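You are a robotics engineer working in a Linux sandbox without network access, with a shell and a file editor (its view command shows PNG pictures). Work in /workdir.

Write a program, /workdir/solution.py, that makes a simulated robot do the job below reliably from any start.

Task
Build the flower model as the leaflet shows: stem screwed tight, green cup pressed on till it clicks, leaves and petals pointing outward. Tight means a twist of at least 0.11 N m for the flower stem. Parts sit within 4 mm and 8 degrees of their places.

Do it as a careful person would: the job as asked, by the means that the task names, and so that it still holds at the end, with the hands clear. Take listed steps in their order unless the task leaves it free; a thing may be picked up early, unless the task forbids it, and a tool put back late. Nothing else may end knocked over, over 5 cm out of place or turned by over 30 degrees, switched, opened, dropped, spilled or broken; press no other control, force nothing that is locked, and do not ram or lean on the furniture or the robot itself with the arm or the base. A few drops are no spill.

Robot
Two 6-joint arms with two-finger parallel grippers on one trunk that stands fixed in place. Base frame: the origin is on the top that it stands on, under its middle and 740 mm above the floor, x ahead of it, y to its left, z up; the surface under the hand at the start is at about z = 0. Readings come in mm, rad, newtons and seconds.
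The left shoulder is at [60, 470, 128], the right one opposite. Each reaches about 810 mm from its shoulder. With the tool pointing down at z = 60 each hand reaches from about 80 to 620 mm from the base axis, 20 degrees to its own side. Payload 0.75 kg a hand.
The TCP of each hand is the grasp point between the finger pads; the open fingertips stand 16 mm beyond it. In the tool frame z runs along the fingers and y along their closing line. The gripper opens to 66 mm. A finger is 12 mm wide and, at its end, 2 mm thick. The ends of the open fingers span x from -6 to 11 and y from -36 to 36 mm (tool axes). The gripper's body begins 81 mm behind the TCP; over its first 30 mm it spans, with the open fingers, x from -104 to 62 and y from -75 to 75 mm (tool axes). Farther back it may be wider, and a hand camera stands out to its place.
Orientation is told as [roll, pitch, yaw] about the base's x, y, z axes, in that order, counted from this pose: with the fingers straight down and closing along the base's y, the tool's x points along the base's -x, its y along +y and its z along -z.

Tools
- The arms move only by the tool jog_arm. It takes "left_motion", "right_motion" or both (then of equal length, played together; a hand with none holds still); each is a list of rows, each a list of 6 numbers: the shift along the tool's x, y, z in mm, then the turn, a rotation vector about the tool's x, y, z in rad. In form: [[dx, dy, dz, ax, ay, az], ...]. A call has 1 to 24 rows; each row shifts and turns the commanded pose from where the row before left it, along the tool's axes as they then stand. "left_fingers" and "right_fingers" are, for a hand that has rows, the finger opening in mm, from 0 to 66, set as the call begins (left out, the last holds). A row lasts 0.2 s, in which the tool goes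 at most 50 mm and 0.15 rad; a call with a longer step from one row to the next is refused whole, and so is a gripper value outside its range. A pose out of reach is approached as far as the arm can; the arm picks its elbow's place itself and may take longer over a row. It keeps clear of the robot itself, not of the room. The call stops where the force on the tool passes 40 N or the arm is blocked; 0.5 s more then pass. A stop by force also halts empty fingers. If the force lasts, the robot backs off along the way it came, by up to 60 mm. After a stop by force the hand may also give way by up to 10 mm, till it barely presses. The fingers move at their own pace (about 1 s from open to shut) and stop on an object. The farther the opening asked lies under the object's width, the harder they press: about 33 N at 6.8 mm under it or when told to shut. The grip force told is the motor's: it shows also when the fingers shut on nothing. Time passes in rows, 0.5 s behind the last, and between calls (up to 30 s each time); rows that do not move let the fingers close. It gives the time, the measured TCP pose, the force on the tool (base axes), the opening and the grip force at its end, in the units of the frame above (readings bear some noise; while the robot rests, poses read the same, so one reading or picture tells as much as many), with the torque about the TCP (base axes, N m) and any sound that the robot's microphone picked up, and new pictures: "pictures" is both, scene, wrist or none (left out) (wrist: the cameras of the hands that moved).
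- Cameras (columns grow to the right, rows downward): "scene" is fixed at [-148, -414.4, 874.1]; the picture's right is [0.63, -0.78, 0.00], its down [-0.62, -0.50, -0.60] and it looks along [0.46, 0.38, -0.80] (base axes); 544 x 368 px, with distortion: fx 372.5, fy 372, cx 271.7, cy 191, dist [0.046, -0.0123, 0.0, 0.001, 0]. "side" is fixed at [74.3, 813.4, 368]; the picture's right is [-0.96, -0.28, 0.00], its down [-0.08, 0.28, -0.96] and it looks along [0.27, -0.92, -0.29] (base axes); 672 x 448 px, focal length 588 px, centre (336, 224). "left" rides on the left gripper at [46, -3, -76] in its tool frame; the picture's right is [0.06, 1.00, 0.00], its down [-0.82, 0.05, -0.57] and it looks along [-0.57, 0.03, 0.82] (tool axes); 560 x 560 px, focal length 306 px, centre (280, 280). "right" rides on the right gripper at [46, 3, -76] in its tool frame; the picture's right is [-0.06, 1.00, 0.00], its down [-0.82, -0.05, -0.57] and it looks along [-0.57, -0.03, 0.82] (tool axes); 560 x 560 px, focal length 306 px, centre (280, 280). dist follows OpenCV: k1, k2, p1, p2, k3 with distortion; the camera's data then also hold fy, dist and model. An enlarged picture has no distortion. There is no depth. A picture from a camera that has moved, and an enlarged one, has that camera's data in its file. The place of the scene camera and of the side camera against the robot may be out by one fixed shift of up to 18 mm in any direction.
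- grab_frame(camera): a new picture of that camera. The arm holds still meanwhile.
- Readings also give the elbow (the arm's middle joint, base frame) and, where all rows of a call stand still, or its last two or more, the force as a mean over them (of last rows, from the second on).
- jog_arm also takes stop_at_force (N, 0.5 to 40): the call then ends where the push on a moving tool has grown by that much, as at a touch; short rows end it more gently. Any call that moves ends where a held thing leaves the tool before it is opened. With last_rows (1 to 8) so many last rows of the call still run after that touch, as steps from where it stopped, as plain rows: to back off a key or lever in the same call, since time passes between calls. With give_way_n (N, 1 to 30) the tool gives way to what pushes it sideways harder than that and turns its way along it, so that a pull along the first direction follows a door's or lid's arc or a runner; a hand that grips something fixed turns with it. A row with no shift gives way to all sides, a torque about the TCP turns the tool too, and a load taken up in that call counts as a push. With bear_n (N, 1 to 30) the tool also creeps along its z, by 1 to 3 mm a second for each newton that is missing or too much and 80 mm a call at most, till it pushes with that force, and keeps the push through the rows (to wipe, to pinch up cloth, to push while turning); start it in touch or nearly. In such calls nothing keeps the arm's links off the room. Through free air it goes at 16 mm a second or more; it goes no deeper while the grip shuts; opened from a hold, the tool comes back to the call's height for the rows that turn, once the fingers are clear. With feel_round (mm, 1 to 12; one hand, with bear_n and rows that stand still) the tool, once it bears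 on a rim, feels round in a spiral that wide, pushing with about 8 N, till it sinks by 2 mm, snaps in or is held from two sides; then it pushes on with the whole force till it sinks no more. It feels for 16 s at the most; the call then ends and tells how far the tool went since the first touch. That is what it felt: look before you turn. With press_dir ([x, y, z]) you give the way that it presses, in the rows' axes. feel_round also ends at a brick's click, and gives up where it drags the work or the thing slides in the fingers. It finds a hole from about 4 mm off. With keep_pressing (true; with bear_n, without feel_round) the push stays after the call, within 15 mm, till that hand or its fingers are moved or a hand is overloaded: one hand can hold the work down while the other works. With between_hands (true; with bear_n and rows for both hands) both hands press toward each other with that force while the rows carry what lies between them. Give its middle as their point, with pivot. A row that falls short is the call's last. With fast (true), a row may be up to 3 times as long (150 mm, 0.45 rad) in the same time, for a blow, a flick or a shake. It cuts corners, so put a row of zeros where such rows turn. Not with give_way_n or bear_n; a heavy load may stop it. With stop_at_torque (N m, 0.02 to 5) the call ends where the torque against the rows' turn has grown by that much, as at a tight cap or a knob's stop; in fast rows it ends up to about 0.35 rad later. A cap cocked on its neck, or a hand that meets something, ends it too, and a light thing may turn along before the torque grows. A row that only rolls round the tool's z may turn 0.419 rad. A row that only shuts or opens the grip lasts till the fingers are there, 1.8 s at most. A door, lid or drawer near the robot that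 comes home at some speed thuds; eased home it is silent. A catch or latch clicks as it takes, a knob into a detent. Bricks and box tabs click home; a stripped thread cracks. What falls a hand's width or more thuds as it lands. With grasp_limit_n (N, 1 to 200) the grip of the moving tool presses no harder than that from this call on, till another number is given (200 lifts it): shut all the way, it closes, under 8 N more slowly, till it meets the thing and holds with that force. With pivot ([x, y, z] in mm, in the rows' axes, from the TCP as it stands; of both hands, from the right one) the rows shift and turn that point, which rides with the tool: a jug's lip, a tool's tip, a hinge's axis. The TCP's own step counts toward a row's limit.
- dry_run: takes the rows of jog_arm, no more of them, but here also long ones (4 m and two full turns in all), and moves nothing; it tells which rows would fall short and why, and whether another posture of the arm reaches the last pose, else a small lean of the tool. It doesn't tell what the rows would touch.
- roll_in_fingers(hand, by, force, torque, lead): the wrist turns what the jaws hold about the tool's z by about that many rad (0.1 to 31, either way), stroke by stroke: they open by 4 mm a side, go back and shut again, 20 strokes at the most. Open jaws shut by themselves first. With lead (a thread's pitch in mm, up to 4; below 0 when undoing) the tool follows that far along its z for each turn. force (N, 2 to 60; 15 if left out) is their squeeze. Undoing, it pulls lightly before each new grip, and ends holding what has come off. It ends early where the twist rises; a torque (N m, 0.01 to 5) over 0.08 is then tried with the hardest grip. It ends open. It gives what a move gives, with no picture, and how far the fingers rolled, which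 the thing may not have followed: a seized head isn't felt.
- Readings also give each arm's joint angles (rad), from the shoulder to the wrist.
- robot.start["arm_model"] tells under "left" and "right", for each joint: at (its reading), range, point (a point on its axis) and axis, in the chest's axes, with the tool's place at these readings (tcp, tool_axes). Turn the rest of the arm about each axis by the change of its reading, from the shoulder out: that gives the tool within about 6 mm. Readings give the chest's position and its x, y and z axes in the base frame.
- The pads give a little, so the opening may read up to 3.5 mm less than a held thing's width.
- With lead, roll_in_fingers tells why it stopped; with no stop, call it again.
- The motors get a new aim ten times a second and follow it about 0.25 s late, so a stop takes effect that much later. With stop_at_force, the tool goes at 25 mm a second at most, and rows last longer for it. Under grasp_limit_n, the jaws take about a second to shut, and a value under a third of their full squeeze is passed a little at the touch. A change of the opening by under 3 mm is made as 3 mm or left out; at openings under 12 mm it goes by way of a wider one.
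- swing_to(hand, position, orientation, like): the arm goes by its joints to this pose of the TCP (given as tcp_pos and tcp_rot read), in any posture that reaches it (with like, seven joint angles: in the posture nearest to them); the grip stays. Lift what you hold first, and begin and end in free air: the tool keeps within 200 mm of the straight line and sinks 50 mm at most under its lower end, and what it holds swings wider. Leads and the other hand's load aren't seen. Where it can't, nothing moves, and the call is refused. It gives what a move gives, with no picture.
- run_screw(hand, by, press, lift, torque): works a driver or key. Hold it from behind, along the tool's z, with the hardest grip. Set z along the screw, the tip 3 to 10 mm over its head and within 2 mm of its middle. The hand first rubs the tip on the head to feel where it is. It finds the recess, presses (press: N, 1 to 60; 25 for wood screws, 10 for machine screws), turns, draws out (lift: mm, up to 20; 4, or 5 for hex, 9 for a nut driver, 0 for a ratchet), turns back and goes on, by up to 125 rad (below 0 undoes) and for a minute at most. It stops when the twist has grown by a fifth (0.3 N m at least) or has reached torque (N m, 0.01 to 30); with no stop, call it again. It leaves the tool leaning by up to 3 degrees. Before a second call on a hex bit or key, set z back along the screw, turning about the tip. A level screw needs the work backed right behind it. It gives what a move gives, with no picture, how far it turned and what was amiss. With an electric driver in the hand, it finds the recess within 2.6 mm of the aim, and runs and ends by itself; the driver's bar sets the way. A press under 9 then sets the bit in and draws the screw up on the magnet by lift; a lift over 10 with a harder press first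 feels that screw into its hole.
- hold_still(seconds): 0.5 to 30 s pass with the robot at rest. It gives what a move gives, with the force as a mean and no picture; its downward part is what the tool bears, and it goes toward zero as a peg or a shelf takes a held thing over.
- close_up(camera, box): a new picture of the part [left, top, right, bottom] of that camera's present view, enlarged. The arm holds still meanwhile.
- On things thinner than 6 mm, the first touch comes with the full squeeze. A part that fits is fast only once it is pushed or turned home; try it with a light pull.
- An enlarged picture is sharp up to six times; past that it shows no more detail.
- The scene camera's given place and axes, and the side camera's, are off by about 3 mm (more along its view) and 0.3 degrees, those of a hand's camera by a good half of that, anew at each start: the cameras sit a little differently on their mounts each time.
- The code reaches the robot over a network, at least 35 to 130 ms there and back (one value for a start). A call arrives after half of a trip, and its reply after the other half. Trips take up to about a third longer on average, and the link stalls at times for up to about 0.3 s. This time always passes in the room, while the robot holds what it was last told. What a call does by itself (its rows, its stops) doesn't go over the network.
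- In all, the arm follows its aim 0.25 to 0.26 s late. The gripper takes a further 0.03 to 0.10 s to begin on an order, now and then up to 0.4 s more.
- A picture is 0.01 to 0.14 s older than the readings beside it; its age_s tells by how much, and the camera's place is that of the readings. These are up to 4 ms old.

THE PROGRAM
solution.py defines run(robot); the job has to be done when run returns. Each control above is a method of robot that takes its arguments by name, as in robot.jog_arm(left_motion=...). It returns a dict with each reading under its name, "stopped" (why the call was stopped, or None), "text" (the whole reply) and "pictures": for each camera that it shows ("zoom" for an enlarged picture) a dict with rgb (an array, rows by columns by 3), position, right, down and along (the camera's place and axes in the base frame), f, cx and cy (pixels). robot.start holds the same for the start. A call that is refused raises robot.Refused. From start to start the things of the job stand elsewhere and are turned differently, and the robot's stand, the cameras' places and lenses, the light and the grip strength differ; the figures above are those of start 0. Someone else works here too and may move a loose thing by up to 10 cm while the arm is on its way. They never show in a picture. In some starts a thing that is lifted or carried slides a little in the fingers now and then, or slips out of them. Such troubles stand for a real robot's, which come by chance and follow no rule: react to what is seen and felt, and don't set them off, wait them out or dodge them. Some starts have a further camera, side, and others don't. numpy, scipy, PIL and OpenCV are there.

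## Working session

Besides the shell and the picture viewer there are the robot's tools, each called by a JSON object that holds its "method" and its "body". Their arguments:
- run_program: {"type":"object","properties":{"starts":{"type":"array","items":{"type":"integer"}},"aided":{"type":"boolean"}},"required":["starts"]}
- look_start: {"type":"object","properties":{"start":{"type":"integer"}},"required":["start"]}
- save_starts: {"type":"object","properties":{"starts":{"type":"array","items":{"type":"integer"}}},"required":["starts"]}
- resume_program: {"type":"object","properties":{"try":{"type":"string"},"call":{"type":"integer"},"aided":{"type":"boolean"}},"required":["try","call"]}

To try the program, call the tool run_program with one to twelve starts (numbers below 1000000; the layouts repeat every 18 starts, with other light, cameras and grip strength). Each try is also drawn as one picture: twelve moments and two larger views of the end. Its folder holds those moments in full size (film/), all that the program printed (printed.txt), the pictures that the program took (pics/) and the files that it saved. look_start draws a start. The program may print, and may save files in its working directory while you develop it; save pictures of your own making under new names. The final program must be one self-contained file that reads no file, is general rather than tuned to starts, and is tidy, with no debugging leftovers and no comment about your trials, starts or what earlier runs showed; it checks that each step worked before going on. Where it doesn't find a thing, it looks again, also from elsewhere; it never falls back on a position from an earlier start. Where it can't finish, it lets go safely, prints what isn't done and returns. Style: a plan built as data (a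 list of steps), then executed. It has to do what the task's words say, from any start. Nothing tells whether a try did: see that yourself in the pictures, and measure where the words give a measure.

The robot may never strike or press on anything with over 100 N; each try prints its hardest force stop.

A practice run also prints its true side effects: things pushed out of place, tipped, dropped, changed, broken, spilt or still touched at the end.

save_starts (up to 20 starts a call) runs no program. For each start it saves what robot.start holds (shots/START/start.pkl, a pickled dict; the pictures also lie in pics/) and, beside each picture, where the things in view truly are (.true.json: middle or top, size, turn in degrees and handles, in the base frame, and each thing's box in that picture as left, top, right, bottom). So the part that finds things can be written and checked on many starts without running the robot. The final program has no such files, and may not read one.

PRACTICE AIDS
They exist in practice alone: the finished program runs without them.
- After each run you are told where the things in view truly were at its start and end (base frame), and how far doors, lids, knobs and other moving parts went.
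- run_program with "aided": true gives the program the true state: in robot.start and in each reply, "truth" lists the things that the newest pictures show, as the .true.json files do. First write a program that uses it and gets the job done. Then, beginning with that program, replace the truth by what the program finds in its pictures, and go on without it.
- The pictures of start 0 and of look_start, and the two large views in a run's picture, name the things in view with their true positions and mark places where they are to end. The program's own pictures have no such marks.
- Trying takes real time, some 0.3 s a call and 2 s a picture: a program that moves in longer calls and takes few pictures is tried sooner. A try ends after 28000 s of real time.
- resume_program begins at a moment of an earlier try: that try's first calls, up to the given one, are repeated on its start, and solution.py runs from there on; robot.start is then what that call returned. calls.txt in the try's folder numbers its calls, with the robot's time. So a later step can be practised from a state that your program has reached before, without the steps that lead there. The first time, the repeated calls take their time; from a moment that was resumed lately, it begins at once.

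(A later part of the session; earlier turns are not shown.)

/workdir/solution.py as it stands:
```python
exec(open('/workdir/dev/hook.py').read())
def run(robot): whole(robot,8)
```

```bash
cd /workdir && ls && wc -l src/* && cat build.py && cat hook.py
```

```text
build.py
dev
mont.py
pics
runs
shots
solution.py
src
start0
v
    98 src/a_geom.py
   113 src/b_shape.py
   149 src/c_parts.py
   242 src/d_vision.py
   268 src/e_arm.py
    88 src/f_find.py
   272 src/g_room.py
   102 src/h_choose.py
   226 src/i_survey.py
   203 src/j_handle.py
   304 src/k_build.py
    45 src/l_plan.py
  2110 total
"""build.py [dev]: concatenates src into solution.py without the development lines"""
import glob,re,sys,ast
if len(sys.argv)>1:
    open('solution.py','w').write("exec(open('/workdir/dev/hook.py').read())\ndef run(robot): "+sys.argv[1]+"\n");sys.exit()
out=[]
for f in sorted(glob.glob('src/[a-z]_*.py')):
    for l in open(f):
        if re.match(r'\s*(tr|dump)\(',l) or l.rstrip().endswith('# dev'): continue
        out.append(l)
s=''.join(out);ast.parse(s)
open('solution.py','w').write(s);print(len(out),'lines')cat: hook.py: No such file or directory
```

```bash
cd /workdir && cat src/j_handle.py src/l_plan.py
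```

```text
# ----------------------------------------------------------------------------
# Taking parts up and laying them down.
# ----------------------------------------------------------------------------
# How a part may have moved in the fingers: turns about the tool's x and y (degrees), slides along its x and z.
SLIPS = [(0, 0, 0, 0), (0, 0, 0, 6), (0, 12, 0, 0), (0, -12, 0, 0), (6, 0, 0, 0), (-6, 0, 0, 0), (0, 0, 5, 3),
         (0, 0, -5, 3), (0, 12, 0, 6), (0, -12, 0, 6), (0, 25, 0, 3), (0, -25, 0, 3), (0, 0, 0, 12), (0, 40, 0, 3),
         (0, -40, 0, 3)]


def centred(kind, local):
    """How a part that lay so between the open fingers sits in them once they have shut."""
    pad = put(inv(local), TIPS - 5 * Z)
    axis = local[:3, 1] if kind.period == 360 else local[:3, 2]
    goal = Y * np.sign(axis[1]) if kind.period == 360 else axis * [1, 0, 1]
    pad = pad * [1, 0, 1] if kind.period == 360 else pad * Z
    at = put(local, pad)
    return shift(at * [1, 0, 1]) @ pose(swing(axis, goal)) @ shift(-at) @ local


def squashed(thing, gap):
    """The shape of a held part: leaves and petals are soft, and narrow as far as the fingers have closed."""
    shape, across = thing.kind.shape, thing.local[1]
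    if thing.kind not in (LEAF, PETAL):
        return shape
    share = np.clip((gap + 1.1) / max(thing.width, BLOCK_WIDTH), SOFT, 1)
    points = shape.points - (1 - share) * np.outer(shape.points @ across[:3] + across[3], across[:3])
    return Shape((points, shape.faces, shape.paint))


def in_fingers(picture, shape, T, tool, sway):
    """Fit a held shape that was at T, and may sway by some degrees toward a finger. Small changes are the likelier."""
    pad = tool @ shift(TIPS - 5 * Z)
    pivot, turns = (inv(T) @ pad)[:3, 3], np.array([sway, 8, sway]) * DEG
    best = still = fit([picture], shape, T, 1.5, belief(T, 0.25, 0.5 * DEG, tool, pivot))
    if still.score > 0.82:
        return still

    def merit(found):
        slide = (put(found.pose, pivot) - pad[:3, 3]) * [3, 3, 1]
        return (found.score - 0.4) * found.seen - norm(gap_between(T, found.pose)[3:]) / DEG / 2 - norm(slide)

    for shifts, (roll, pitch, x, z) in [(0.4, SLIPS[0])] + [((2, 0.4, 2), slip) for slip in SLIPS]:
        start = pad @ shift(x, 0, z) @ turn(X, roll * DEG) @ turn(Y, pitch * DEG) @ inv(pad) @ T
        found = fit([picture], shape, start, 4, belief(start, shifts, turns, tool, pivot))
        if found.score > still.score + 0.1 and merit(found) > merit(best):
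            best = found
        if best.score > 0.92:
            break
    return best


class Handler(Scout):
    def steer(self, arm, T, step=20.0, **options):
        """A straight move. Where something is in the way, the arm goes back."""
        start = arm.pose
        if not arm.move(T, step, **options):
            raise Setback(f"the {arm.side} arm was stopped: {arm.reply['stopped']}")
        if arm.reply[arm.side + "_ft_force"][2] > 18:
            arm.move(start, step)
            raise Setback(f"something is in the {arm.side} hand's way")

    def grip_of(self, arm):
        """The grip in which the arm has its part."""
        thing = self.table.held(arm)
        return Grip(inv(thing.local), thing.width, 0.0)

    def holds(self, arm):
        return 0.62 * self.grip_of(arm).width < arm.gap < self.grip_of(arm).width + 6

    def line_up(self, plan):
        """Bring the open fingers round the part, looking at it on the way."""
        arm, thing, tool, opening = plan.arm, plan.thing, plan.tool, plan.opening
        self.go(arm, tool @ shift(0, 0, -APPROACH), opening)
        self.scan(arm)
        back = APPROACH
        for _ in range(6):
            if thing not in self.table.things or not self.sight(arm, thing, 6 if back == APPROACH else 3):
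                self.lose(thing, thing.middle)
                raise Setback(f"the {thing.kind.name} is not where it was")
            options = list(takings(thing.kind, thing.pose, plan.grip))
            turned = [norm(gap_between(tool, option[1])[3:]) for option in options]
            _, option = Room(self.table, arm, thing).stance(
                [option for option, angle in zip(options, turned) if angle < min(turned) + 1e-6], 0.05, -4)
            if option is None:
                raise Setback(f"the {thing.kind.name} cannot be taken as planned")
            change = gap_between(tool @ shift(TIPS), option[1] @ shift(TIPS))
            tool, opening = option[1], option[3]
            if norm(change[:3]) > 12 or norm(change[3:]) > 12 * DEG:
                back = APPROACH
                self.go(arm, tool @ shift(0, 0, -back), opening)
            elif back == APPROACH:
                self.steer(arm, tool @ shift(0, 0, -back), fingers=opening)
                back = 18.0
                self.steer(arm, tool @ shift(0, 0, -back), 10)
            else:
                arm.settle(tool @ shift(0, 0, -back), 1.2, 1)
                self.steer(arm, tool, 5)
                arm.settle(tool, 0.8, 2)
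                if norm(gap_between(arm.pose, tool)[:3]) > 2 + 2 * len(thing.tries):
                    self.steer(arm, tool @ shift(0, 0, -APPROACH), 8)
                    raise Setback(f"the fingers do not get round the {thing.kind.name}")
                return
        raise Setback(f"the {thing.kind.name} is hard to make out")

    def take(self, plan):
        arm, thing = plan.arm, plan.thing
        thing.tries.append(plan.tool)
        self.line_up(plan)
        local = inv(arm.pose) @ thing.pose
        arm.fingers(0, grasp_limit_n=200)
        thing.host, thing.local, thing.width = arm, centred(thing.kind, local), plan.grip.width
        tr("TAKE", thing.kind.name, arm.side, "cost %.1f" % plan.cost, "lean %.0f" % (math.acos(-arm.pose[2, 2]) / DEG), "off", (gap_between(plan.grip.tool, inv(local)) * [1, 1, 1, 57, 57, 57]).round(1) if thing.kind.period == 360 else local[:3, 3].round(1), "gap", arm.gap)
        self.bearings.unmark(thing)
        for each in self.arms:
            each.clicked = False
        if not self.holds(arm):
            self.let_go(arm, plan.opening, -APPROACH * arm.pose[:3, 2])
            raise Setback(f"the fingers missed the {thing.kind.name}")
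        in_holder = thing.upright and thing.kind not in (STEM, CUP)
        self.steer(arm, shift(0, 0, 5 + in_holder * thing.kind.depth) @ arm.pose, 5)
        thing.tries.clear()
        self.examine(arm)

    def examine(self, arm):
        """See how the held part sits in the fingers. Tells whether it was clearly seen."""
        thing = self.table.held(arm)
        if not self.holds(arm):
            raise Setback(f"the {thing.kind.name} has slipped out")
        picture = arm.look(put(thing.pose, thing.kind.shape.points), 10)
        tr_examine(picture, thing, arm)  # dev
        found = in_fingers(picture, squashed(thing, arm.gap), thing.pose, arm.pose, 1 if thing.kind.period else 4)
        moved_by = gap_between(thing.pose, found.pose)
        clear = found.seen >= 20 and found.score > (0.85 if norm(moved_by[3:]) > 9 * DEG else 0.65)
        tr("EXAMINED", 0, round(found.score, 2), found.seen, (moved_by * [1, 1, 1, 57, 57, 57]).round(1), clear)
        if clear:
            thing.pose = found.pose
        return clear

    def examine_at(self, arm, T):
        """Go to T with the held part and examine it: there, or else against another background."""
        inward = unit((arm.shoulder - T[:3, 3]) * [1, 1, 0])
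        self.go(arm, T)
        for offset in (0 * Z, 110 * inward + 40 * Z, 200 * inward + 60 * Z):
            if (not offset.any() or self.try_going(arm, shift(offset) @ T)) and self.examine(arm):
                break

    def let_go(self, arm, opening, way):
        thing = self.table.held(arm)
        if thing:
            thing.attach(None)
        arm.fingers(opening)
        self.steer(arm, shift(way) @ arm.pose, 8)

    def lose(self, thing, near):
        """The thing is not where it was thought to be: look for it."""
        if thing in self.table.things:
            self.forget(thing)
        self.search(thing.kind, near)

    def lay_down(self, arm, places):
        """Lay the held part at the best of these (cost, pose) places, and look where it has come to rest."""
        thing = self.table.held(arm)
        tries = list(thing.tries)
        for looked in (False, True):
            _, option = Room(self.table, arm).stance(layings(thing.kind, places, self.grip_of(arm), tries), 0.06)
            if option is None:
                raise Setback(f"there is no place to lay the {thing.kind.name}")
            _, tool, out, opening, _ = option
            thing.tries.append(tool)
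            self.go(arm, shift(0, 0, 24) @ tool)
            if not looked:
                self.examine(arm)
        self.steer(arm, shift(0, 0, 6) @ tool, 8)
        self.steer(arm, tool, 3)
        self.let_go(arm, opening, out)
        thing.tries.clear()
        if not self.sight(arm, thing, 8):
            self.lose(thing, thing.middle)

    def make_ready(self, kind, seat):
        """A plan to take up a part of this kind so that it can be seated. If need be, one is first laid down anew."""
        table = self.table
        for _ in range(4):
            if not table.loose(kind):
                self.search(kind)
            things = [thing for thing in table.loose(kind) if norm(thing.pose[:3, 3] - seat[:3, 3]) < 20]
            things = things or table.loose(kind)
            if not things:
                raise Setback(f"no {kind.name} is to be seen")
            direct = choose(table, things, kind.grips, lambda room, grip: room.stance(seatings(kind, seat, grip))[0])
            if direct and direct.cost < 5:
                return direct
            places = lay_bys(table, things[0], seat)
            relay = choose(table, things, kind.all_grips, lambda room, grip: room.stance(layings(kind, places, grip))[0])
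            if direct and (not relay or direct.cost < relay.cost + 2):
                return direct
            if not relay:
                break
            self.take(relay)
            self.lay_down(relay.arm, places)
        raise Setback(f"no {kind.name} can be taken to its seat")


# ----------------------------------------------------------------------------
# The plan, in the leaflet's order.
# ----------------------------------------------------------------------------
Step = namedtuple("Step", "name action arguments", defaults=[()])
PLAN = [
    Step("find the base and the parts", Builder.look_round),
    Step("stand the stem on the base", Builder.fit_parts, (STEM, 1)),
    Step("screw the stem tight", Builder.screw),
    *(Step(f"put in leaf {k}", Builder.fit_parts, (LEAF, k)) for k in (1, 2)),
    Step("set the cup on the stem", Builder.fit_parts, (CUP, 1)),
    Step("press the cup till it clicks", Builder.press),
    *(Step(f"put in petal {k}", Builder.fit_parts, (PETAL, k)) for k in range(1, 6)),
    Step("put in the pistil", Builder.fit_parts, (PISTIL, 1)),
    *(Step(f"put in stamen {k}", Builder.fit_parts, (STAMEN, k)) for k in range(1, 6)),
    Step("check the flower", Builder.inspect),
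]
ATTEMPTS = 8


def carry_out(builder, step):
    """Tells whether the step could be done."""
    for setbacks in range(ATTEMPTS):
        try:
            if setbacks:
                builder.recover(setbacks)
            step.action(builder, *step.arguments)
            dump(builder, step.name)
            return True
        except (Setback, builder.arms[0].robot.Refused) as trouble:
            print(f"{step.name}: {trouble}")
            tr("SETBACK", trouble)
            dump(builder, "setback")
    return False


def run(robot):
    builder = Builder(robot)
    undone = list(PLAN)
    while undone and carry_out(builder, undone[0]):
        undone.pop(0)
    if not carry_out(builder, Step("take the hands clear", Builder.withdraw)):
        undone.append(Step("take the hands clear", None))
    print("Not done: " + "; ".join(step.name for step in undone) if undone else "The flower is built.")
```

```bash
cd /workdir && cat src/f_find.py src/i_survey.py dev/hook.py
```

```text
# ----------------------------------------------------------------------------
# Finding things: blobs of a paint are matched with silhouettes, and the best matches are fitted.
# ----------------------------------------------------------------------------
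def resting_poses(kind, floor):
    """Poses over the origin, each with a flag that tells whether the thing stands upright in it."""
    for roll, pitch, height in kind.rests:
        upright = roll == 0 and pitch < 10
        period = kind.period if upright else 360
        for yaw in np.arange(0, period or 1, 15 if period != 72 else 9):
            T = turn(Z, yaw * DEG) @ turn(Y, pitch * DEG) @ turn(X, roll * DEG)
            yield shift(0, 0, floor + height - put(T, kind.shape.points)[:, 2].min()) @ T, upright


def matches(picture, evidence, centre, area, kind, floor):
    """Poses in which the kind's patch would explain the blob at centre, with a score for each."""
    depth = put(inv(picture.eye), picture.on_level(centre, floor + 25))[2]
    zoom = min(30 / kind.patch.radius, 1.5) * depth / picture.f
    side, border = 80, 25
    corner = centre - (side / 2 + border) / zoom
    crop = cv2.warpAffine(evidence, np.c_[np.eye(2) * zoom, (0.5 - corner) * zoom - 0.5], (side + 2 * border,) * 2,
                          borderValue=0.5)
    found = []
    for T, upright in resting_poses(kind, floor):
        middle = put(T, kind.patch.middle)
        start = picture.on_level(centre, middle[2])
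        inside = filled((picture.triangles(kind.patch, shift(start - middle) @ T)[0] - centre) * zoom + side / 2,
                        (side, side))
        if not 0.3 < area * zoom ** 2 / (inside.sum() + 1) < 15:
            continue
        ring = grown(inside, 4) & ~grown(inside, 1)
        template = (inside / max(inside.sum(), 1) - 0.6 * ring / max(ring.sum(), 1)).astype(np.float32)
        _, score, _, place = cv2.minMaxLoc(cv2.matchTemplate(crop, template, cv2.TM_CCORR))
        spot = picture.on_level(centre + (np.array(place) - border) / zoom, middle[2])
        found.append((score + 0.03 * upright, kind, shift(spot - middle) @ T, upright))
    return found


def identify(picture, candidates, others, sure):
    """The best fit among these matches, as a kind and a fit."""
    best, tried = None, []
    candidates = sorted(candidates, key=lambda match: -match[0])
    for score, kind, T, upright in candidates:
        if score < max(0.42, candidates[0][0] - 0.22) or len(tried) == 14 or best and best[1].score > 0.85:
            break
        if any(kind is other and norm(gap_between(T, U)[3:]) < 20 * DEG for other, U in tried):
            continue
        tried.append((kind, T))
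        tilt = math.hypot(0.03 if upright else 0.25, 0 if sure else 0.05)
        prior = belief(T, (12, 12, 5 if sure else 15), (tilt, tilt, 0.3), np.eye(4), kind.patch.middle)
        found = fit([picture], kind.bare if upright and kind is not PISTIL else kind.shape, T, 7, prior, others, 100)
        if found.seen >= 25 and (best is None or found.score > best[1].score):
            best = kind, found
    return best if best and best[1].score > 0.5 else None


def discover(picture, kinds, known, floors, sure=True):
    """Things of these kinds in the picture, apart from the known (shape, pose) pairs.
    floors gives the heights at which a thing at a pixel may lie. sure: the camera's place is well known."""
    known, found = list(known), []
    for paint in dict.fromkeys(kind.paint for kind in kinds):
        painted, given_up = picture.mask(paint), np.zeros(picture.rgb.shape[:2], bool)
        painted = ~grown(~grown(painted, picture.f / 300), picture.f / 300)
        fresh = True
        while fresh:
            fresh = False
            hidden = grown(picture.cover(picture.screens + known), picture.f / 100)
            evidence = np.where(hidden, 0.5, painted).astype(np.float32)
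            count, labels, stats, centres = cv2.connectedComponentsWithStats((painted & ~hidden & ~given_up).astype(np.uint8))
            for k in 1 + np.argsort(-stats[1:, cv2.CC_STAT_AREA]):
                area, centre = stats[k, cv2.CC_STAT_AREA], centres[k] + 0.5
                place = picture.on_level(centre, 30)
                far = put(inv(picture.eye), place)[2]
                if not (-120 < place[0] < 680 and abs(place[1]) < 680 and norm(place - picture.eye[:3, 3]) < 640
                        and area * (far / picture.f) ** 2 > 60):
                    continue
                attempts = (identify(picture, [match for kind in kinds if kind.paint == paint
                                               for match in matches(picture, evidence, centre, area, kind, floor)],
                                     known, sure) for floor in floors(centre))
                best = max(filter(None, attempts), key=lambda attempt: attempt[1].score, default=None)
                if best:
                    found.append(best)
                    known.append((best[0].shape, best[1].pose))
                    fresh = len(found) < 20
                    break
                given_up |= labels == k
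    return found


# ----------------------------------------------------------------------------
# Looking round: where the arms truly are, and where the things are.
# ----------------------------------------------------------------------------
VIEWS = (HOME, (-65, 330, 320, -90, 10), (-55, 340, 320, 0, 5), (-25, 330, 330, 70, 0), (-85, 280, 330, 100, -10))
FURTHER_VIEWS = ((-60, 400, 250, 0, 10), (-20, 380, 250, 0, 5), (-45, 300, 260, 160, -15), (-100, 330, 280, -60, 0),
                 (20, 330, 280, 90, 0), (-75, 420, 260, -90, 0), (-35, 420, 260, 90, 0))
CLOSE_LOOKS = ((0, 15), (90, 0), (-90, 0), (160, -20), (0, -5))
PARTS = (STEM, LEAF, CUP, PETAL, PISTIL, STAMEN)


def gaze(arm, point, distance, way, lean):
    """A pose from which the hand's camera sees the point just over the fingers."""
    outward = unit((point - arm.shoulder) * [1, 1, 0])
    T = tool_pose([0, 0, 0], heading(outward) + way * DEG, lean * DEG)
    eye = T @ arm.mount
    T[:3, 3] = point - eye[:3, :3] @ unit([0, -0.42, 1]) * distance - eye[:3, 3]
    return next((U for back in range(0, 90, 10) for U in [shift(-outward * back) @ T]
                 if arm.room(arm.solve(U)) > 0.05), None)


def nearest_turn(kind, T, like):
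    """The pose that looks the same as T and is turned most like the other."""
    return max((T @ spin for spin in kind.spins), key=lambda U: np.sum(U[:3, :3] * like[:3, :3]))


class Scout:
    def __init__(self, robot):
        self.arms = [Arm(robot, side) for side in ("left", "right")]
        self.table, self.bearings = Table(self.arms), Bearings(self.arms)

    def go(self, arm, T, fingers=None, spare=-4.0):
        """Take the arm to T through free air, with the other arm at home."""
        other = self.arms[arm is self.arms[0]]
        home = view_pose(other, HOME)
        away = norm(other.pose[:3, 3] - home[:3, 3]) > 60
        for each, goal, gap, least in [(other, home, None, -99)] * away + [(arm, T, fingers, spare)]:
            q = each.solve(goal)
            if each.room(q) < -0.05:
                raise Setback("a place is out of reach")
            path = Room(self.table, each).route(np.clip(q, LOWEST, HIGHEST), max(each.gap, gap or 0), least)
            if not each.follow(path, gap, pace=0.38 if self.table.held(each) else 1):
                raise Setback(f"the {each.side} arm was stopped: {each.reply['stopped']}")

    def try_going(self, arm, T):
        """Go to a pose for looking, if there is ample room. Tells whether the arm is there."""
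        try:
            if T is not None:
                self.go(arm, T, spare=12)
            return T is not None
        except Setback:
            return False

    def spot(self, arm, thing, slack=5.0, picture=None):
        """Fit a thing, which may be out by slack mm, in an enlarged picture. Gives the fit, or None."""
        kind, T = thing.kind, thing.pose
        level = kind is BASE or thing.upright
        shape = kind.bare if level and (kind is not PISTIL or thing.seat is not None) else kind.shape
        picture = picture or arm.look(put(T, shape.points), 7 + slack)
        stem = [stem for stem in self.table.seated(STEM) if kind is BASE and stem.fast]
        shape = STALK if stem else shape
        others, tilt = self.table.shapes(thing, *stem), (0.15 * slack + (1.5 if level else 8)) * DEG
        prior = belief(T, (slack + 2, slack + 2, slack), (tilt, tilt, 8 * DEG), np.eye(4), shape.middle)
        best = fit([picture], shape, T, slack, prior, others)
        starts = [shift(rot(Z * angle * DEG) @ X * 1.5 * slack) @ T for angle in range(0, 360, 60)]
        starts += [T @ turn(Z, angle * DEG) for angle in (8, -8, 18, -18, 30, -30) if kind.period]
        starts += [T @ shift(0, 0, z) for z in (6, 12) if thing.seat is not None and not thing.fast]
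        for start in starts:
            if best.score > 0.65:
                break
            best = max(best, fit([picture], shape, start, slack, prior, others), key=lambda found: found.score)
        return best if best.score > 0.5 and best.seen >= 25 else None

    def sight(self, arm, thing, slack=5.0, picture=None):
        """Look at a thing and note where it is. The base and the cup also show how the arm's readings err."""
        found = self.spot(arm, thing, slack, picture)
        if found and thing in self.bearings.marks:
            if np.linalg.inv(found.information)[5, 5] > DEG ** 2:
                return False
            self.bearings.sight(arm, thing, found)
        elif found:
            thing.pose = found.pose
        return found is not None

    def landmarks(self, arm, picture):
        """Look for the base and the cup while the arm's readings are still rough."""
        for kind, found in discover(picture, [BASE, CUP], [], lambda pixel: [TRAY_TOP], False):
            if found.score < 0.6 or found.pose[2, 2] < 0.97:
                continue
            thing, seen = self.table.one(kind), Thing(kind, found.pose)
            found = self.spot(arm, seen, 8)
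            if not found:
                continue
            if thing is None:
                height = TRAY_TOP + (BASE_THICK if kind is BASE else CUP_FOOT)
                thing = Thing(kind, shift(*found.pose[:2, 3], height) @ turn(Z, heading(found.pose[:3, 0])))
                self.table.things.append(thing)
                self.bearings.mark(thing, (40, 40, 0.3), (0.15, 0.15, 6))
            self.bearings.sight(arm, thing, found._replace(pose=nearest_turn(kind, found.pose, thing.pose)))
            return

    def get_bearings(self):
        """Learn the cameras' and the arms' errors from the base and the cup, seen from several sides."""
        for arm in self.arms:
            arm.follow([arm.solve(view_pose(arm, HOME))], 66)
        for arm in self.arms:
            for k, view in enumerate(VIEWS[1:] + FURTHER_VIEWS):
                if k >= 2 and self.table.one(BASE) and arm.errors.any():
                    break
                self.go(arm, view_pose(arm, view))
                data = arm.robot.grab_frame(camera=arm.side)["pictures"][arm.side]
                if k == 0:
                    arm.learn_camera(data)
                self.landmarks(arm, arm.picture(data))
            for thing in list(self.bearings.marks):
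                for way, lean in CLOSE_LOOKS[:5 if thing.kind is BASE else 3]:
                    if (norm(thing.middle - arm.shoulder) < (700 if thing.kind is BASE else 620)
                            and self.try_going(arm, gaze(arm, thing.pose[:3, 3], 270, way, lean))):
                        self.sight(arm, thing, 12)
        if not self.table.one(BASE):
            raise Setback("the base is nowhere to be seen")

    def scan(self, arm):
        """Take a wide picture: forget the loose things that have gone, and add those that are new."""
        picture, table, known = arm.look(), self.table, []
        for thing in table.all(BASE, *PARTS):
            shape, T = thing.kind.shape, thing.pose
            if thing.host is not arm and picture.inside(picture.pixels(thing.middle), -60):
                found = fit([picture], thing.kind.bare, T, 7, belief(T, 6, 2 * DEG, about=shape.middle),
                            table.shapes(thing), 60)
                if found.score > 0.45:
                    T = found.pose
                elif (thing in table.loose(*PARTS) and found.score < 0.25 and self.in_sight(picture, thing)
                      and not self.sight(arm, thing, 8)):
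                    self.forget(thing)
                    continue
            known.append((shape, T))
        for kind, found in discover(picture, self.missing(), known, lambda pixel: table.floors(picture, pixel)):
            thing = Thing(kind, found.pose)
            twin = any(norm(put(other.pose - thing.pose, kind.patch.middle)) < 13 for other in table.all(kind))
            if kind in self.missing() and not twin:
                found = self.spot(arm, thing)
                if found and found.score > 0.62:
                    thing.pose = found.pose
                    table.things.append(thing)
        return picture

    def in_sight(self, picture, thing):
        """Whether the picture would show most of the thing."""
        whole = outline(picture, thing.kind.bare, thing.pose, None, 60)
        screen = joined([picture.triangles(*item) for item in picture.screens + self.table.shapes(thing)])
        shown = outline(picture, thing.kind.bare, thing.pose, screen, 60)
        return bool(shown and picture.inside(picture.pixels(thing.middle), 30) and len(shown.uv) > 0.6 * len(whole.uv)
                    and norm(thing.middle - picture.eye[:3, 3]) < 480)

    def forget(self, thing):
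        self.table.things.remove(thing)
        self.bearings.unmark(thing)

    def missing(self):
        return [kind for kind in PARTS if len(self.table.all(kind)) < kind.count]

    def find_furniture(self, kind, pictures, starts):
        best = None
        for T in starts:
            prior = belief(T, (60, 60, 0.5), np.array([0.1, 0.1, 5]) * DEG)
            found = fit(pictures, kind.shape, T, 30, prior, self.table.shapes(), 120, finest=4)
            if best is None or found.score > best.score:
                best = found
            if best.score > 0.6:
                break
        if best.score > 0.25:
            self.table.things.append(Thing(kind, best.pose))

    def survey(self):
        pictures = []
        for arm in self.arms[::-1]:
            for view in VIEWS[1:] + VIEWS[:1]:
                if self.try_going(arm, view_pose(arm, view)):
                    pictures.append(self.scan(arm))
        self.table.find_edge(pictures)
        tr("EDGE", self.table.edge)
        x, y, _ = self.table.one(BASE).middle
        self.find_furniture(TRAY, pictures, [shift(x + dx, y + dy, TRAY_TOP) for dy in (60, 20, 100, -20, -60)
                                             for dx in (30, 75, -15)])
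        x = (self.table.one(TRAY) or self.table.one(BASE)).middle[0]
        self.find_furniture(BOARD, pictures, [shift(x + dx, dy, 0) for dx in (200, 245)
                                              for dy in (0, 50, -50, 100, -100, 150, -150)])

    def look_again(self):
        for arm in self.arms:
            for view in VIEWS[1:]:
                if self.try_going(arm, view_pose(arm, view)):
                    self.scan(arm)

    def find_again(self, thing):
        """The base, or the cup on it, is not where it was: look round for it."""
        kind, last, base = thing.kind, thing.pose, self.table.one(BASE)
        floor, stand = last[2, 3] + kind.shape.points[:, 2].min(), base.pose
        level = lambda T: shift(*T[:2, 3], 0) @ turn(Z, heading(T[:3, 0]))
        for way, lean in CLOSE_LOOKS:
            for arm in sorted(self.arms, key=lambda each: self.table.held(each) is not None):
                if not self.try_going(arm, gaze(arm, last[:3, 3], 340, way, lean)):
                    continue
                for _, found in discover(arm.look(), [kind], [], lambda pixel: [floor]):
                    base.pose = level(nearest_turn(kind, found.pose, last)) @ inv(level(last)) @ stand
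                    self.bearings.loosen(thing, (10, 10, 0.3), (0.15, 0.15, 5))
                    if self.sight(arm, thing, 8):
                        return
                    base.pose = stand

    def search(self, kind, near=None):
        """Look for a loose part of this kind: round a place first, then everywhere."""
        looks = []
        if near is not None:
            arm = min(self.arms, key=lambda each: norm(each.shoulder - near))
            looks += [(arm, gaze(arm, near * [1, 1, 0], 330, way, lean)) for way, lean in CLOSE_LOOKS[:4]]
        side = near if near is not None else Y * (1 if kind is PETAL else -1)
        looks += [(arm, view_pose(arm, view)) for views in (VIEWS, FURTHER_VIEWS)
                  for arm in sorted(self.arms, key=lambda each: norm(each.shoulder - side)) for view in views]
        for arm, T in looks:
            if kind not in self.missing():
                break
            if self.try_going(arm, T):
                self.scan(arm)
"""dev hooks: trace of fits with overlays, state saving"""
exec(open('/workdir/dev/env.py').read())
import io
_fit=fit;TR=open('trace.txt','w');RB=[None];LAST=[None]
KN={id(getattr(k,a)):k.name for k in(TRAY,BOARD,BASE,CUP,STEM,LEAF,PETAL,PISTIL,STAMEN) for a in('shape','bare')};KN[id(STALK)]='stalk'
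def tr(*a): print(RB[0].n if RB[0] else 0,*a,file=TR,flush=True)
def fit(pictures,shape,T,*a,**k):
    f=_fit(pictures,shape,T,*a,**k);c=sys._getframe(1).f_code.co_name
    if c not in('identify','scan') and RB[0]:
        n=RB[0].n;nm=KN.get(id(shape),'held');key=(n,nm)
        if LAST[0] is None or LAST[0][0]!=key or f.score>LAST[0][1]:
            LAST[0]=(key,f.score);d=gap_between(T,f.pose)
            tr(' fit',c,nm,'%.2f'%f.score,f.seen,f.pose[:3,3].round(1),'tilt %.1f'%(math.acos(min(1,f.pose[2,2]))/DEG),'d',d[:3].round(1),(d[3:]/DEG).round(1))
            if len(pictures)==1: cv2.imwrite(f'o{n:04d}_{nm}.jpg',overlay(pictures[0],[(shape,f.pose)]))
    return f
CL=('Arm','Thing','Table','Bearings','Scout','Builder')
def dump(b,name=None):
    R=RB[0];ids={};out=[]
    def enc(o):
        if isinstance(o,Kind): return ('K',o.name)
        if isinstance(o,Logged): return ('R',)
        if type(o).__name__ in CL:
            if id(o) not in ids:
                ids[id(o)]=len(out);out.append(None);out[ids[id(o)]]=(type(o).__name__,{k:enc(v) for k,v in o.__dict__.items() if k!='reply'})
            return ('O',ids[id(o)])
        if isinstance(o,list): return ('L',[enc(x) for x in o])
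        return ('V',o)
    enc(b);st={**R.start,'pictures':{k:{**v,'rgb':v['rgb']} for k,v in R.start['pictures'].items() if k in('left','right')}}
    if not os.path.exists('start.pkl'): pickle.dump(st,open('start.pkl','wb'))
    pickle.dump((R.n,out),open(f'state{R.n:04d}.pkl','wb'));tr('STATE',name)
EDGES={2:-561,9:-561,1:-557,7:-657,10:-657,17:-609,0:-653,3:-649}
def load(run,n,robot=None):
    st=pickle.load(open(f'/workdir/runs/{run}/start.pkl','rb'));n,out=pickle.load(open(f'/workdir/runs/{run}/state{n:04d}.pkl','rb'))
    R=None
    if robot: R=RB[0]=Logged(robot,st);R.n=n
    objs=[object.__new__(globals()['Builder' if c=='Scout' and 'Builder' in globals() else c]) for c,_ in out]
    KK={k.name:k for k in(TRAY,BOARD,BASE,*PARTS)}
    def dec(e): return KK[e[1]] if e[0]=='K' else R if e[0]=='R' else objs[e[1]] if e[0]=='O' else [dec(x) for x in e[1]] if e[0]=='L' else e[1]
    for o,(c,d) in zip(objs,out): o.__dict__.update({k:dec(v) for k,v in d.items()})
    for t in objs[0].table.things: t.__dict__.setdefault('fast',t.kind is STEM and t.seat is not None);t.__dict__.setdefault('tries',[]);t.__dict__.setdefault('width',t.kind.grips[0].width if t.kind.grips else 0)
    objs[0].table.__dict__.setdefault('edge',EDGES.get(int(run.split('start')[1])%18,-545))
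    if robot:
        for a in objs[0].arms: a.read(robot.start);a.clicked=False
    return objs[0]
MID={'petal':[40,0,13],'leaf':[44,0,20.5],'stamen':[0,0,21],'pistil':[0,0,25],'stem':[0,0,58.5],'cup':[0,0,-11],'base':[0,0,-6]}
def check(b,st):
    th={}
    for f in glob.glob(f'/workdir/shots/{st%18}/pics/*.true.json'):
        for t in json.load(open(f))['things']: th[(t['name'],tuple(t['centre']))]=t
    s=''
    for t in b.table.things:
        k=t.kind
        if k.name not in MID: s+=f' {k.name}{t.pose[:2,3].round()}/{heading(t.pose[:3,0])/DEG:.1f}';continue
        p=put(t.pose,MID[k.name]);c=min((x for x in th.values() if k.name in x['name']),key=lambda x:norm(p-x['centre']))
        s+=f" {k.name[:4]}({','.join('%.0f'%x for x in p-c['centre'])}"+(f" t{math.acos(min(1,t.pose[2,2]))/DEG-c['tilt']:.0f} y{wrap(heading(t.pose[:3,0])/DEG-c['yaw'],360):.0f}" if k in(PETAL,LEAF) else '')+')'
    return s+' missing '+str([k.name for k in b.missing()])
def startno(): return int(os.getcwd().split('start')[-1])
def guarded(b,f):
    try: f()
    except Exception:
        dump(b,'crash');raise
_run=run
def go_on(robot,run,n,first,last=99,attempts=3):
    global ATTEMPTS
    ATTEMPTS=attempts;b=load(run,n,robot);names=[s.name for s in PLAN];k=[i for i,x in enumerate(names) if first in x][0]
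    def f():
        for s in PLAN[k:k+last]:
            if not carry_out(b,s): break
    guarded(b,f);return b
def whole(robot,attempts=4):
    global ATTEMPTS
    ATTEMPTS=attempts;RB[0]=Logged(robot);_run(RB[0])

def tr_examine(picture,thing,arm):
    pickle.dump(dict(rgb=picture.rgb.astype(np.float16),f=picture.f,c=picture.centre,eye=picture.eye,tool=arm.pose,gap=arm.gap,local=thing.local,kind=thing.kind.name,width=thing.width),open(f'ex{RB[0].n:04d}.pkl','wb'))
```

```bash
cd /workdir && cat src/g_room.py src/h_choose.py
```

```text
# ----------------------------------------------------------------------------
# The table: what stands where, and how much room it leaves the hands.
# ----------------------------------------------------------------------------
class Setback(Exception):
    """A step did not go as planned."""


class Thing:
    """Its pose is counted from its host's (a hand or another thing), if it has one.
    fast: screwed or clicked home. tries: the tool's poses in which taking or seating it has failed.
    width: its width where it is gripped."""

    def __init__(self, kind, T):
        self.kind, self.local = kind, T
        self.host, self.seat, self.fast, self.tries, self.width = None, None, False, [], 0.0

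    @property
    def pose(self):
        return self.host.pose @ self.local if self.host else self.local

    @pose.setter
    def pose(self, T):
        self.local = inv(self.host.pose) @ T if self.host else T

    @property
    def middle(self):
        return put(self.pose, self.kind.shape.middle)

    @property
    def upright(self):
        return self.pose[2, 2] > math.cos(9 * DEG)

    def attach(self, host):
        T, self.host = self.pose, host
        self.pose = T


@lru_cache(None)
def hand_hull(gap, solid=False):
    """Corners, planes and the index of each convex piece's first plane. solid: with the room between the fingers."""
    pieces = list(finger_shape(gap).points.reshape(4, 10, 3)[::2, :8].reshape(1 if solid else 2, -1, 3))
    for back, front, half, far, near in ((-30, 26, min(gap / 2 + 42, 75), -82, -60), (-24, 24, 75, -112, -81),
                                         (20, 64, 22, -125, -74), (-109, 30, 42, -160, -100),
                                         (-42, 42, 42, -230, -111)):
        pieces.append(np.array([[x, y, z] for x in (back, front) for y in (-half, half) for z in (far, near)]))
    planes = [np.unique(ConvexHull(piece).equations.round(4), axis=0) for piece in pieces]
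    return np.vstack(pieces), np.vstack(planes), np.cumsum([0] + [len(p) for p in planes[:-1]])


# A view is counted from the left shoulder and mirrored for the right: bearing, distance, height, camera's way, lean.
HOME = (5, 300, 330, -90, -5)


def view_pose(arm, view):
    bearing, distance, height, way, lean = view
    side = np.sign(arm.shoulder[1])
    place = arm.shoulder * [1, 1, 0] + rot(Z * side * bearing * DEG) @ X * distance + Z * height
    return tool_pose(place, side * (bearing + way) * DEG, lean * DEG)


def fixtures(arms):
    """Points on the camera's pole and on the arms' feet."""
    posts = [lathe([(50, 0), (50, 50), (30, 90), (40, 400)], "blank")]
    posts += [moved(shift(*arm.shoulder[:2], 0), lathe([(105, 0), (105, 15), (75, 25), (75, 175)], "blank"))
              for arm in arms]
    return Shape(*posts).cloud(15.0)


def foot_room(arm, T):
    """About how much nearer to the arm's foot the robot lets the hand come."""
    spots = put(T, [[-6, 0, -44], [-95, 0, -99], [-4, 0, -102]]) - arm.shoulder * [1, 1, 0]
    out, up = np.hypot(spots[:, 0], spots[:, 1]) - 130, spots[:, 2] - 68
    return np.min(np.hypot(np.maximum(out, 0), np.maximum(up, 0)) - [32, 15, 64])


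class Table:
    """edge: the y of its right edge, behind which a wall stands. It is no nearer than the arm's foot allows."""

    def __init__(self, arms):
        self.arms, self.things, self.fixtures = arms, [], fixtures(arms)
        self.edge = arms[1].shoulder[1] - 75

    def find_edge(self, pictures):
        """The edge is where the wood ends."""
        x, y = np.meshgrid(np.arange(180, 520, 8.0), np.arange(self.edge, -800, -4))
        votes = np.zeros(x.shape)
        for picture in pictures:
            points = np.stack([x, y, 0 * x], -1)
            uv = picture.pixels(points)
            shown = picture.inside(uv, 1) & (put(inv(picture.eye), points)[..., 2] < 650)
            column, row = uv[shown].astype(int).T
            votes[shown] += (picture.mask("wood")[row, column] - 0.4) * ~picture.cover(picture.screens)[row, column]
        self.edge = y[np.argmax(np.cumsum(votes.sum(1))), 0]

    def wall_room(self, arm, T, corners):
        """How far the hand and the elbow keep from the wall."""
        if arm is self.arms[0]:
            return math.inf
        waist, lift = arm.joints(T)[:2]
        elbow = arm.shoulder[1] + min(305 * math.sin(lift - back) * math.sin(waist) for back in (0, 0.2))
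        return min(elbow - 72 * abs(math.cos(waist)) - 10, corners[:, 1].min() - 3) - (self.edge - 38)

    def all(self, *kinds):
        return [thing for thing in self.things if thing.kind in kinds]

    def one(self, kind):
        return next(iter(self.all(kind)), None)

    def loose(self, *kinds):
        return [thing for thing in self.all(*kinds) if thing.seat is None and thing.host not in self.arms]

    def seated(self, *kinds):
        return [thing for thing in self.all(*kinds) if thing.seat is not None]

    def held(self, arm):
        return next((thing for thing in self.things if thing.host is arm), None)

    def shapes(self, *without):
        return [(thing.kind.shape, thing.pose) for thing in self.things
                if thing not in without and thing.kind not in (TRAY, BOARD)]

    def floor(self, points):
        """The height of the tray or the table under these points."""
        tray = self.one(TRAY)
        if tray is None:
            return TRAY_TOP / 2
        return TRAY_TOP * np.all(np.abs(put(inv(tray.pose), points)[..., :2]) < TRAY_HALF + 8, axis=-1)

    def floors(self, picture, pixel):
        """The heights at which a thing at this pixel may lie: on the tray or table, on the base or on the cup."""
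        tops = [thing.pose[:3, 3] for thing in self.all(BASE, CUP)]
        return [self.floor(picture.on_level(pixel, 30))] + [
            top[2] for top in tops if norm(picture.on_level(pixel, top[2] + 10) - top) < 90]


class Room:
    """The room that one arm has among all things but some, while the other is at home.
    Where those seem to lie under the floor, the floor is taken to be that much lower."""

    def __init__(self, table, arm, *without):
        self.table, self.arm = table, arm
        other = table.arms[1 - table.arms.index(arm)]
        self.points = np.vstack([put(thing.pose, thing.kind.cloud) for thing in table.things
                                 if thing not in without and thing.host is not arm]
                                + [table.fixtures, put(view_pose(other, HOME), hand_hull(66)[0])])
        self.tree = cKDTree(self.points)
        feet = [min(put(thing.pose, thing.kind.shape.points), key=lambda point: point[2]) for thing in without]
        self.sunk = max([0.0] + [table.floor(foot) - foot[2] for foot in feet])

    def hand(self, T, gap, solid=False):
        corners, planes, firsts = hand_hull(round(gap), solid)
        corners = put(T, corners)
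        least = min(np.min(corners[:, 2] - self.table.floor(corners)) + self.sunk, foot_room(self.arm, T),
                    self.table.wall_room(self.arm, T, corners))
        near = self.points[self.tree.query_ball_point(put(T, [-15, 0, -105]), 175)]
        if len(near):
            heights = planes[:, :3] @ put(inv(T), near).T + planes[:, 3:]
            least = min(least, np.maximum.reduceat(heights, firsts).min())
        return least

    def part(self, kind, T):
        points = put(T, kind.cloud[::2])
        return min(self.tree.query(points, distance_upper_bound=40)[0].min() - 1.5,
                   np.min(points[:, 2] - self.table.floor(points)))

    def whole(self, q, gap):
        """The clearance of the forearm, the hand and what it holds."""
        elbow, wrist, _ = self.arm.frames(q)
        forearm = self.tree.query(np.linspace((elbow + wrist) / 2, wrist, 6), distance_upper_bound=90)[0].min() - 40
        T, held = self.arm.tool(q), self.table.held(self.arm)
        return min(forearm, self.hand(T, gap), self.part(held.kind, T @ held.local) if held else 99)

    def way_out(self, q, gap):
        """Small steps from these readings into the open, upward where that will do, and the clearance there."""
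        arm, T, best = self.arm, self.arm.tool(q), ([q], self.whole(q, gap))
        queue, met = [(0.0, (0, 0, 0), *best)], set()
        while queue and best[1] < OPEN and len(met) < 250:
            _, cell, path, clear = heapq.heappop(queue)
            best = (path, clear) if clear > min(best[1] + 1, OPEN) else best
            for way in WAYS_OUT if clear < OPEN else ():
                goal = tuple(np.add(cell, way))
                q = arm.solve(shift(goal) @ T)
                if goal in met or arm.room(q) < min(0.02, arm.room(path[-1])):
                    continue
                met.add(goal)
                there = self.whole(q, gap)
                if there > min(clear, 8) - 0.3:
                    heapq.heappush(queue, (0.3 * len(path) - there - 0.2 * goal[2], goal, path + [q], there))
                if there > clear + 6.5:
                    break
        return best

    def route(self, goal, gap, spare):
        """A clear path of readings to a goal that has spare mm of room: straight, over the top, or else round about."""
        arm, there = self.arm, self.whole(goal, gap)
        if there < spare:
            raise Setback("there is no room for the hand")
        if self.clear([arm.q, goal], gap, max(min(OPEN, self.whole(arm.q, gap), there) - 1.5, 2)):
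            return [goal]
        (leave, first), (enter, last) = self.way_out(arm.q, gap), self.way_out(goal, gap)
        least = max(min(OPEN, first, last) - 3, 3)
        for height in (0, 110, 160, 210, 260, 310):
            rise, fall = (np.clip(arm.line(T, shift(0, 0, max(0, height - T[2, 3])) @ T, 40), LOWEST + 0.03, HIGHEST - 0.03)
                          for T in (arm.tool(leave[-1]), arm.tool(enter[-1])))
            across = [*rise, *fall[::-1]] if height else []
            if self.clear([leave[-1], *across, enter[-1]], gap, least):
                return leave[1:] + across + enter[::-1]
        for share in (1, 0.5, 0.2):
            across = self.roam(leave[-1], enter[-1], gap, least * share)
            if across is not None:
                return leave[1:] + across + enter[::-1]
        raise Setback("there is no clear way for the arm")

    def reach(self, start, goal, gap, least):
        """How far the joints can go from start toward goal with least mm of room."""
        steps = np.linspace(start, goal, int(np.abs((goal - start) * SWEEPS).sum() / 20) + 2)
        return next((last for last, q in zip(steps, steps[1:]) if self.whole(q, gap) < least), goal)

    def clear(self, path, gap, least):
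        return all(self.reach(last, q, gap, least) is q for last, q in zip(path, path[1:]))

    def roam(self, start, goal, gap, least):
        """Two trees of paths grow toward the same random readings till they meet. Gives the way between, or None."""
        chance, trees = np.random.default_rng(0), ([[start]], [[goal]])
        for k in range(250):
            target = start + chance.uniform() * (goal - start) + chance.normal(size=6) * ROAMING * (1 + k / 80)
            target = np.clip(target, LOWEST + 0.03, HIGHEST - 0.03)
            for tree in trees:
                path = min(tree, key=lambda each: norm((each[-1] - target) * SWEEPS))
                tree.append(path + [self.reach(path[-1], target, gap, least)])
            if all(tree[-1][-1] is target for tree in trees):
                path = trees[0][-1] + trees[1][-1][-2::-1]
                for n in range(len(path) - 2, 0, -1):
                    if self.clear([path[n - 1], path[n + 1]], gap, least):
                        del path[n]
                return path[1:-1]
        return None

    def stance(self, options, slack=0.1, least=-2.0):
        """The cheapest of (cost, tool pose, way out, finger gap, ...) options, with its full cost.
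        The joints keep slack rad from their limits. Grazing a thing, down to least mm, is the last resort."""
        rated, best = [], (math.inf, None)
        for option in options:
            cost, T, out = option[:3]
            cost += strain(self.arm, T, slack)
            if cost < math.inf:
                rated.append((cost + strain(self.arm, shift(out) @ T, slack - 0.06), option))
        for cost, option in sorted(rated, key=lambda pair: pair[0]):
            if cost >= best[0]:
                break
            _, T, out, gap = option[:4]
            for share in (0, 0.5, 1):
                clear = self.hand(shift(out * share) @ T, gap, True) if cost < best[0] else -99
                cost += math.inf if clear < least else (max(0, 9 + 6 * share - clear) / 7) ** 2 + 4 * max(0, 2 - clear)
            if cost < best[0]:
                best = cost, option
        return best


def strain(arm, T, least):
    """What it costs to bring the joints so near their limits."""
    q = arm.solve(T)
    slack = arm.room(q)
    return math.inf if slack < least else (max(0, 0.35 - slack) / 0.25) ** 2 + 0.05 * q[3] ** 2 + 0.01 * q[5] ** 2


OPEN = 24.0
SWEEPS = np.array([500, 400, 300, 150, 200, 100])
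WAYS_OUT = [(x, y, z) for z in (8, 0) for x in (0, 6, -6) for y in (0, 6, -6) if x or y or z]
ROAMING = np.array([0.15, 0.15, 0.15, 0.06, 0.1, 0.15])


# ----------------------------------------------------------------------------
# Choosing: which arm takes which part by which grip.
# ----------------------------------------------------------------------------
Handling = namedtuple("Handling", "cost arm thing grip tool opening")
APPROACH = 45.0


def takings(kind, T, grip):
    """Ways to bring open fingers to this grip on a part that lies at T."""
    for spin in kind.spins:
        tool = T @ spin @ grip.tool
        if tool[2, 2] < -0.3:
            for spare, cost in ((18, 0), (11, 0.8)):
                yield cost + tool[2, 1] ** 2, tool, -APPROACH * tool[:3, 2], grip.width + spare, spin


def seatings(kind, seat, grip):
    """Ways to seat a part that is held by this grip."""
    return [(0, seat @ spin @ grip.tool, Z * (kind.depth + 12), grip.width + 8, spin) for spin in kind.spins]


def choose(table, things, grips, onward):
    """The best handling of one of these things, or None. onward(room, grip) is the cost of what follows."""
    best = Handling(math.inf, *[None] * 5)
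    for arm in table.arms:
        near = [(thing, Room(table, arm, thing)) for thing in things if norm(thing.middle - arm.shoulder) < 800]
        room = Room(table, arm, *things[:len(things) == 1])
        for grip in sorted(grips, key=lambda each: each.cost):
            for thing, around in near:
                if grip.cost < best.cost:
                    cost, option = around.stance(takings(thing.kind, thing.pose, grip))
                    cost += grip.cost + sum(1 + 3 * (norm(gap_between(T, option[1])[3:]) < 8 * DEG)
                                            for T in thing.tries if option)
                    if cost < best.cost:
                        cost += onward(room, grip)
                    if cost < best.cost:
                        best = Handling(cost, arm, thing, grip, option[1], option[3])
    return best if best.arm else None


def free_places(room, kind):
    """Poses in which a part could lie flat and clear of everything, in mixed order."""
    lying = turn(Y, kind.rests[0 if kind is CUP else 1][1] * DEG)
    lying = shift(-put(lying, kind.shape.middle) * [1, 1, 0] - Z * put(lying, kind.cloud)[:, 2].min()) @ lying
    for x, y, yaw in np.random.default_rng(0).uniform((60, -420, 0), (500, 420, 2 * math.pi), (8000, 3)):
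        T = shift(x, y, 0) @ turn(Z, yaw) @ lying
        points = put(T, kind.cloud[::5])
        floor = room.table.floor(np.vstack([points + [8, 8, 0], points - [8, 8, 0]]))
        if not np.ptp(floor) and room.tree.query(points, distance_upper_bound=20)[0].min() > 18:
            yield shift(0, 0, np.max(floor)) @ T


def lay_bys(table, thing, seat):
    """Places that the thing can be taken to its seat from: (cost, pose), cheapest first."""
    kind, places = thing.kind, []
    rooms = [Room(table, arm, thing) for arm in table.arms]
    endings = sorted(((grip.cost + room.stance(seatings(kind, seat, grip), 0.12)[0], room, grip)
                      for room in rooms for grip in kind.grips), key=lambda ending: ending[0])
    for T in free_places(rooms[0], kind):
        best = math.inf
        for cost, room, grip in endings:
            if cost < best and norm(T[:3, 3] - room.arm.shoulder) < 700:
                best = min(best, cost + room.stance(takings(kind, T, grip), 0.2)[0])
        if best < math.inf:
            places.append((best, T))
        if len(places) == (300 if kind.period else 40):
            break
    return sorted(places + on_end(thing, places), key=lambda place: place[0])


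def on_end(thing, places):
    """These places with the part raised onto one end, for a grip that cannot lay it flat. Let go, it sinks down;
    a blade that is held on its back comes to lie the right way up."""
    kind, points, raised = thing.kind, thing.kind.shape.points, []
    if kind in (LEAF, PETAL):
        end, pitches = points[np.argmax(points[:, 0])], {74: 7.4, 82: 8.2, 90: 9} if thing.pose[2, 2] < 0 else {}
    else:
        end, pitches = Z * points[:, 2].min(), {} if kind is CUP else {60: 20, 45: 22, 30: 24}
    for cost, T in places:
        for pitch, more in pitches.items():
            U = T @ shift(end) @ turn(Y, (pitch - kind.rests[1][1]) * DEG) @ shift(-end)
            raised.append((cost + more, shift(0, 0, 2 + put(T, points)[:, 2].min() - put(U, points)[:, 2].min()) @ U))
    return raised


def layings(kind, places, grip, tries=()):
    """Ways to lay a part that is held by this grip at one of these places."""
    return [(cost + more + 3 * sum(norm(tool[:3, 3] - U[:3, 3]) < 80 for U in tries), tool, *rest)
            for cost, T in places for more, tool, *rest in takings(kind, T, grip) if more < 0.1]


def seats(kind):
    """The kind's seats, in the frame of the base or, for what goes on it, of the cup."""
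    return {STEM: [shift(0, 0, STEM_FOOT)], LEAF: LEAF_SEATS,
            CUP: [shift(0, 0, CUP_TOP) @ turn(Z, 36 * DEG)], PETAL: PETAL_SEATS,
            PISTIL: [shift(0, 0, BOSS)], STAMEN: STAMEN_SEATS}[kind]


def host_of(kind):
    return BASE if kind in (STEM, LEAF, CUP) else CUP
```

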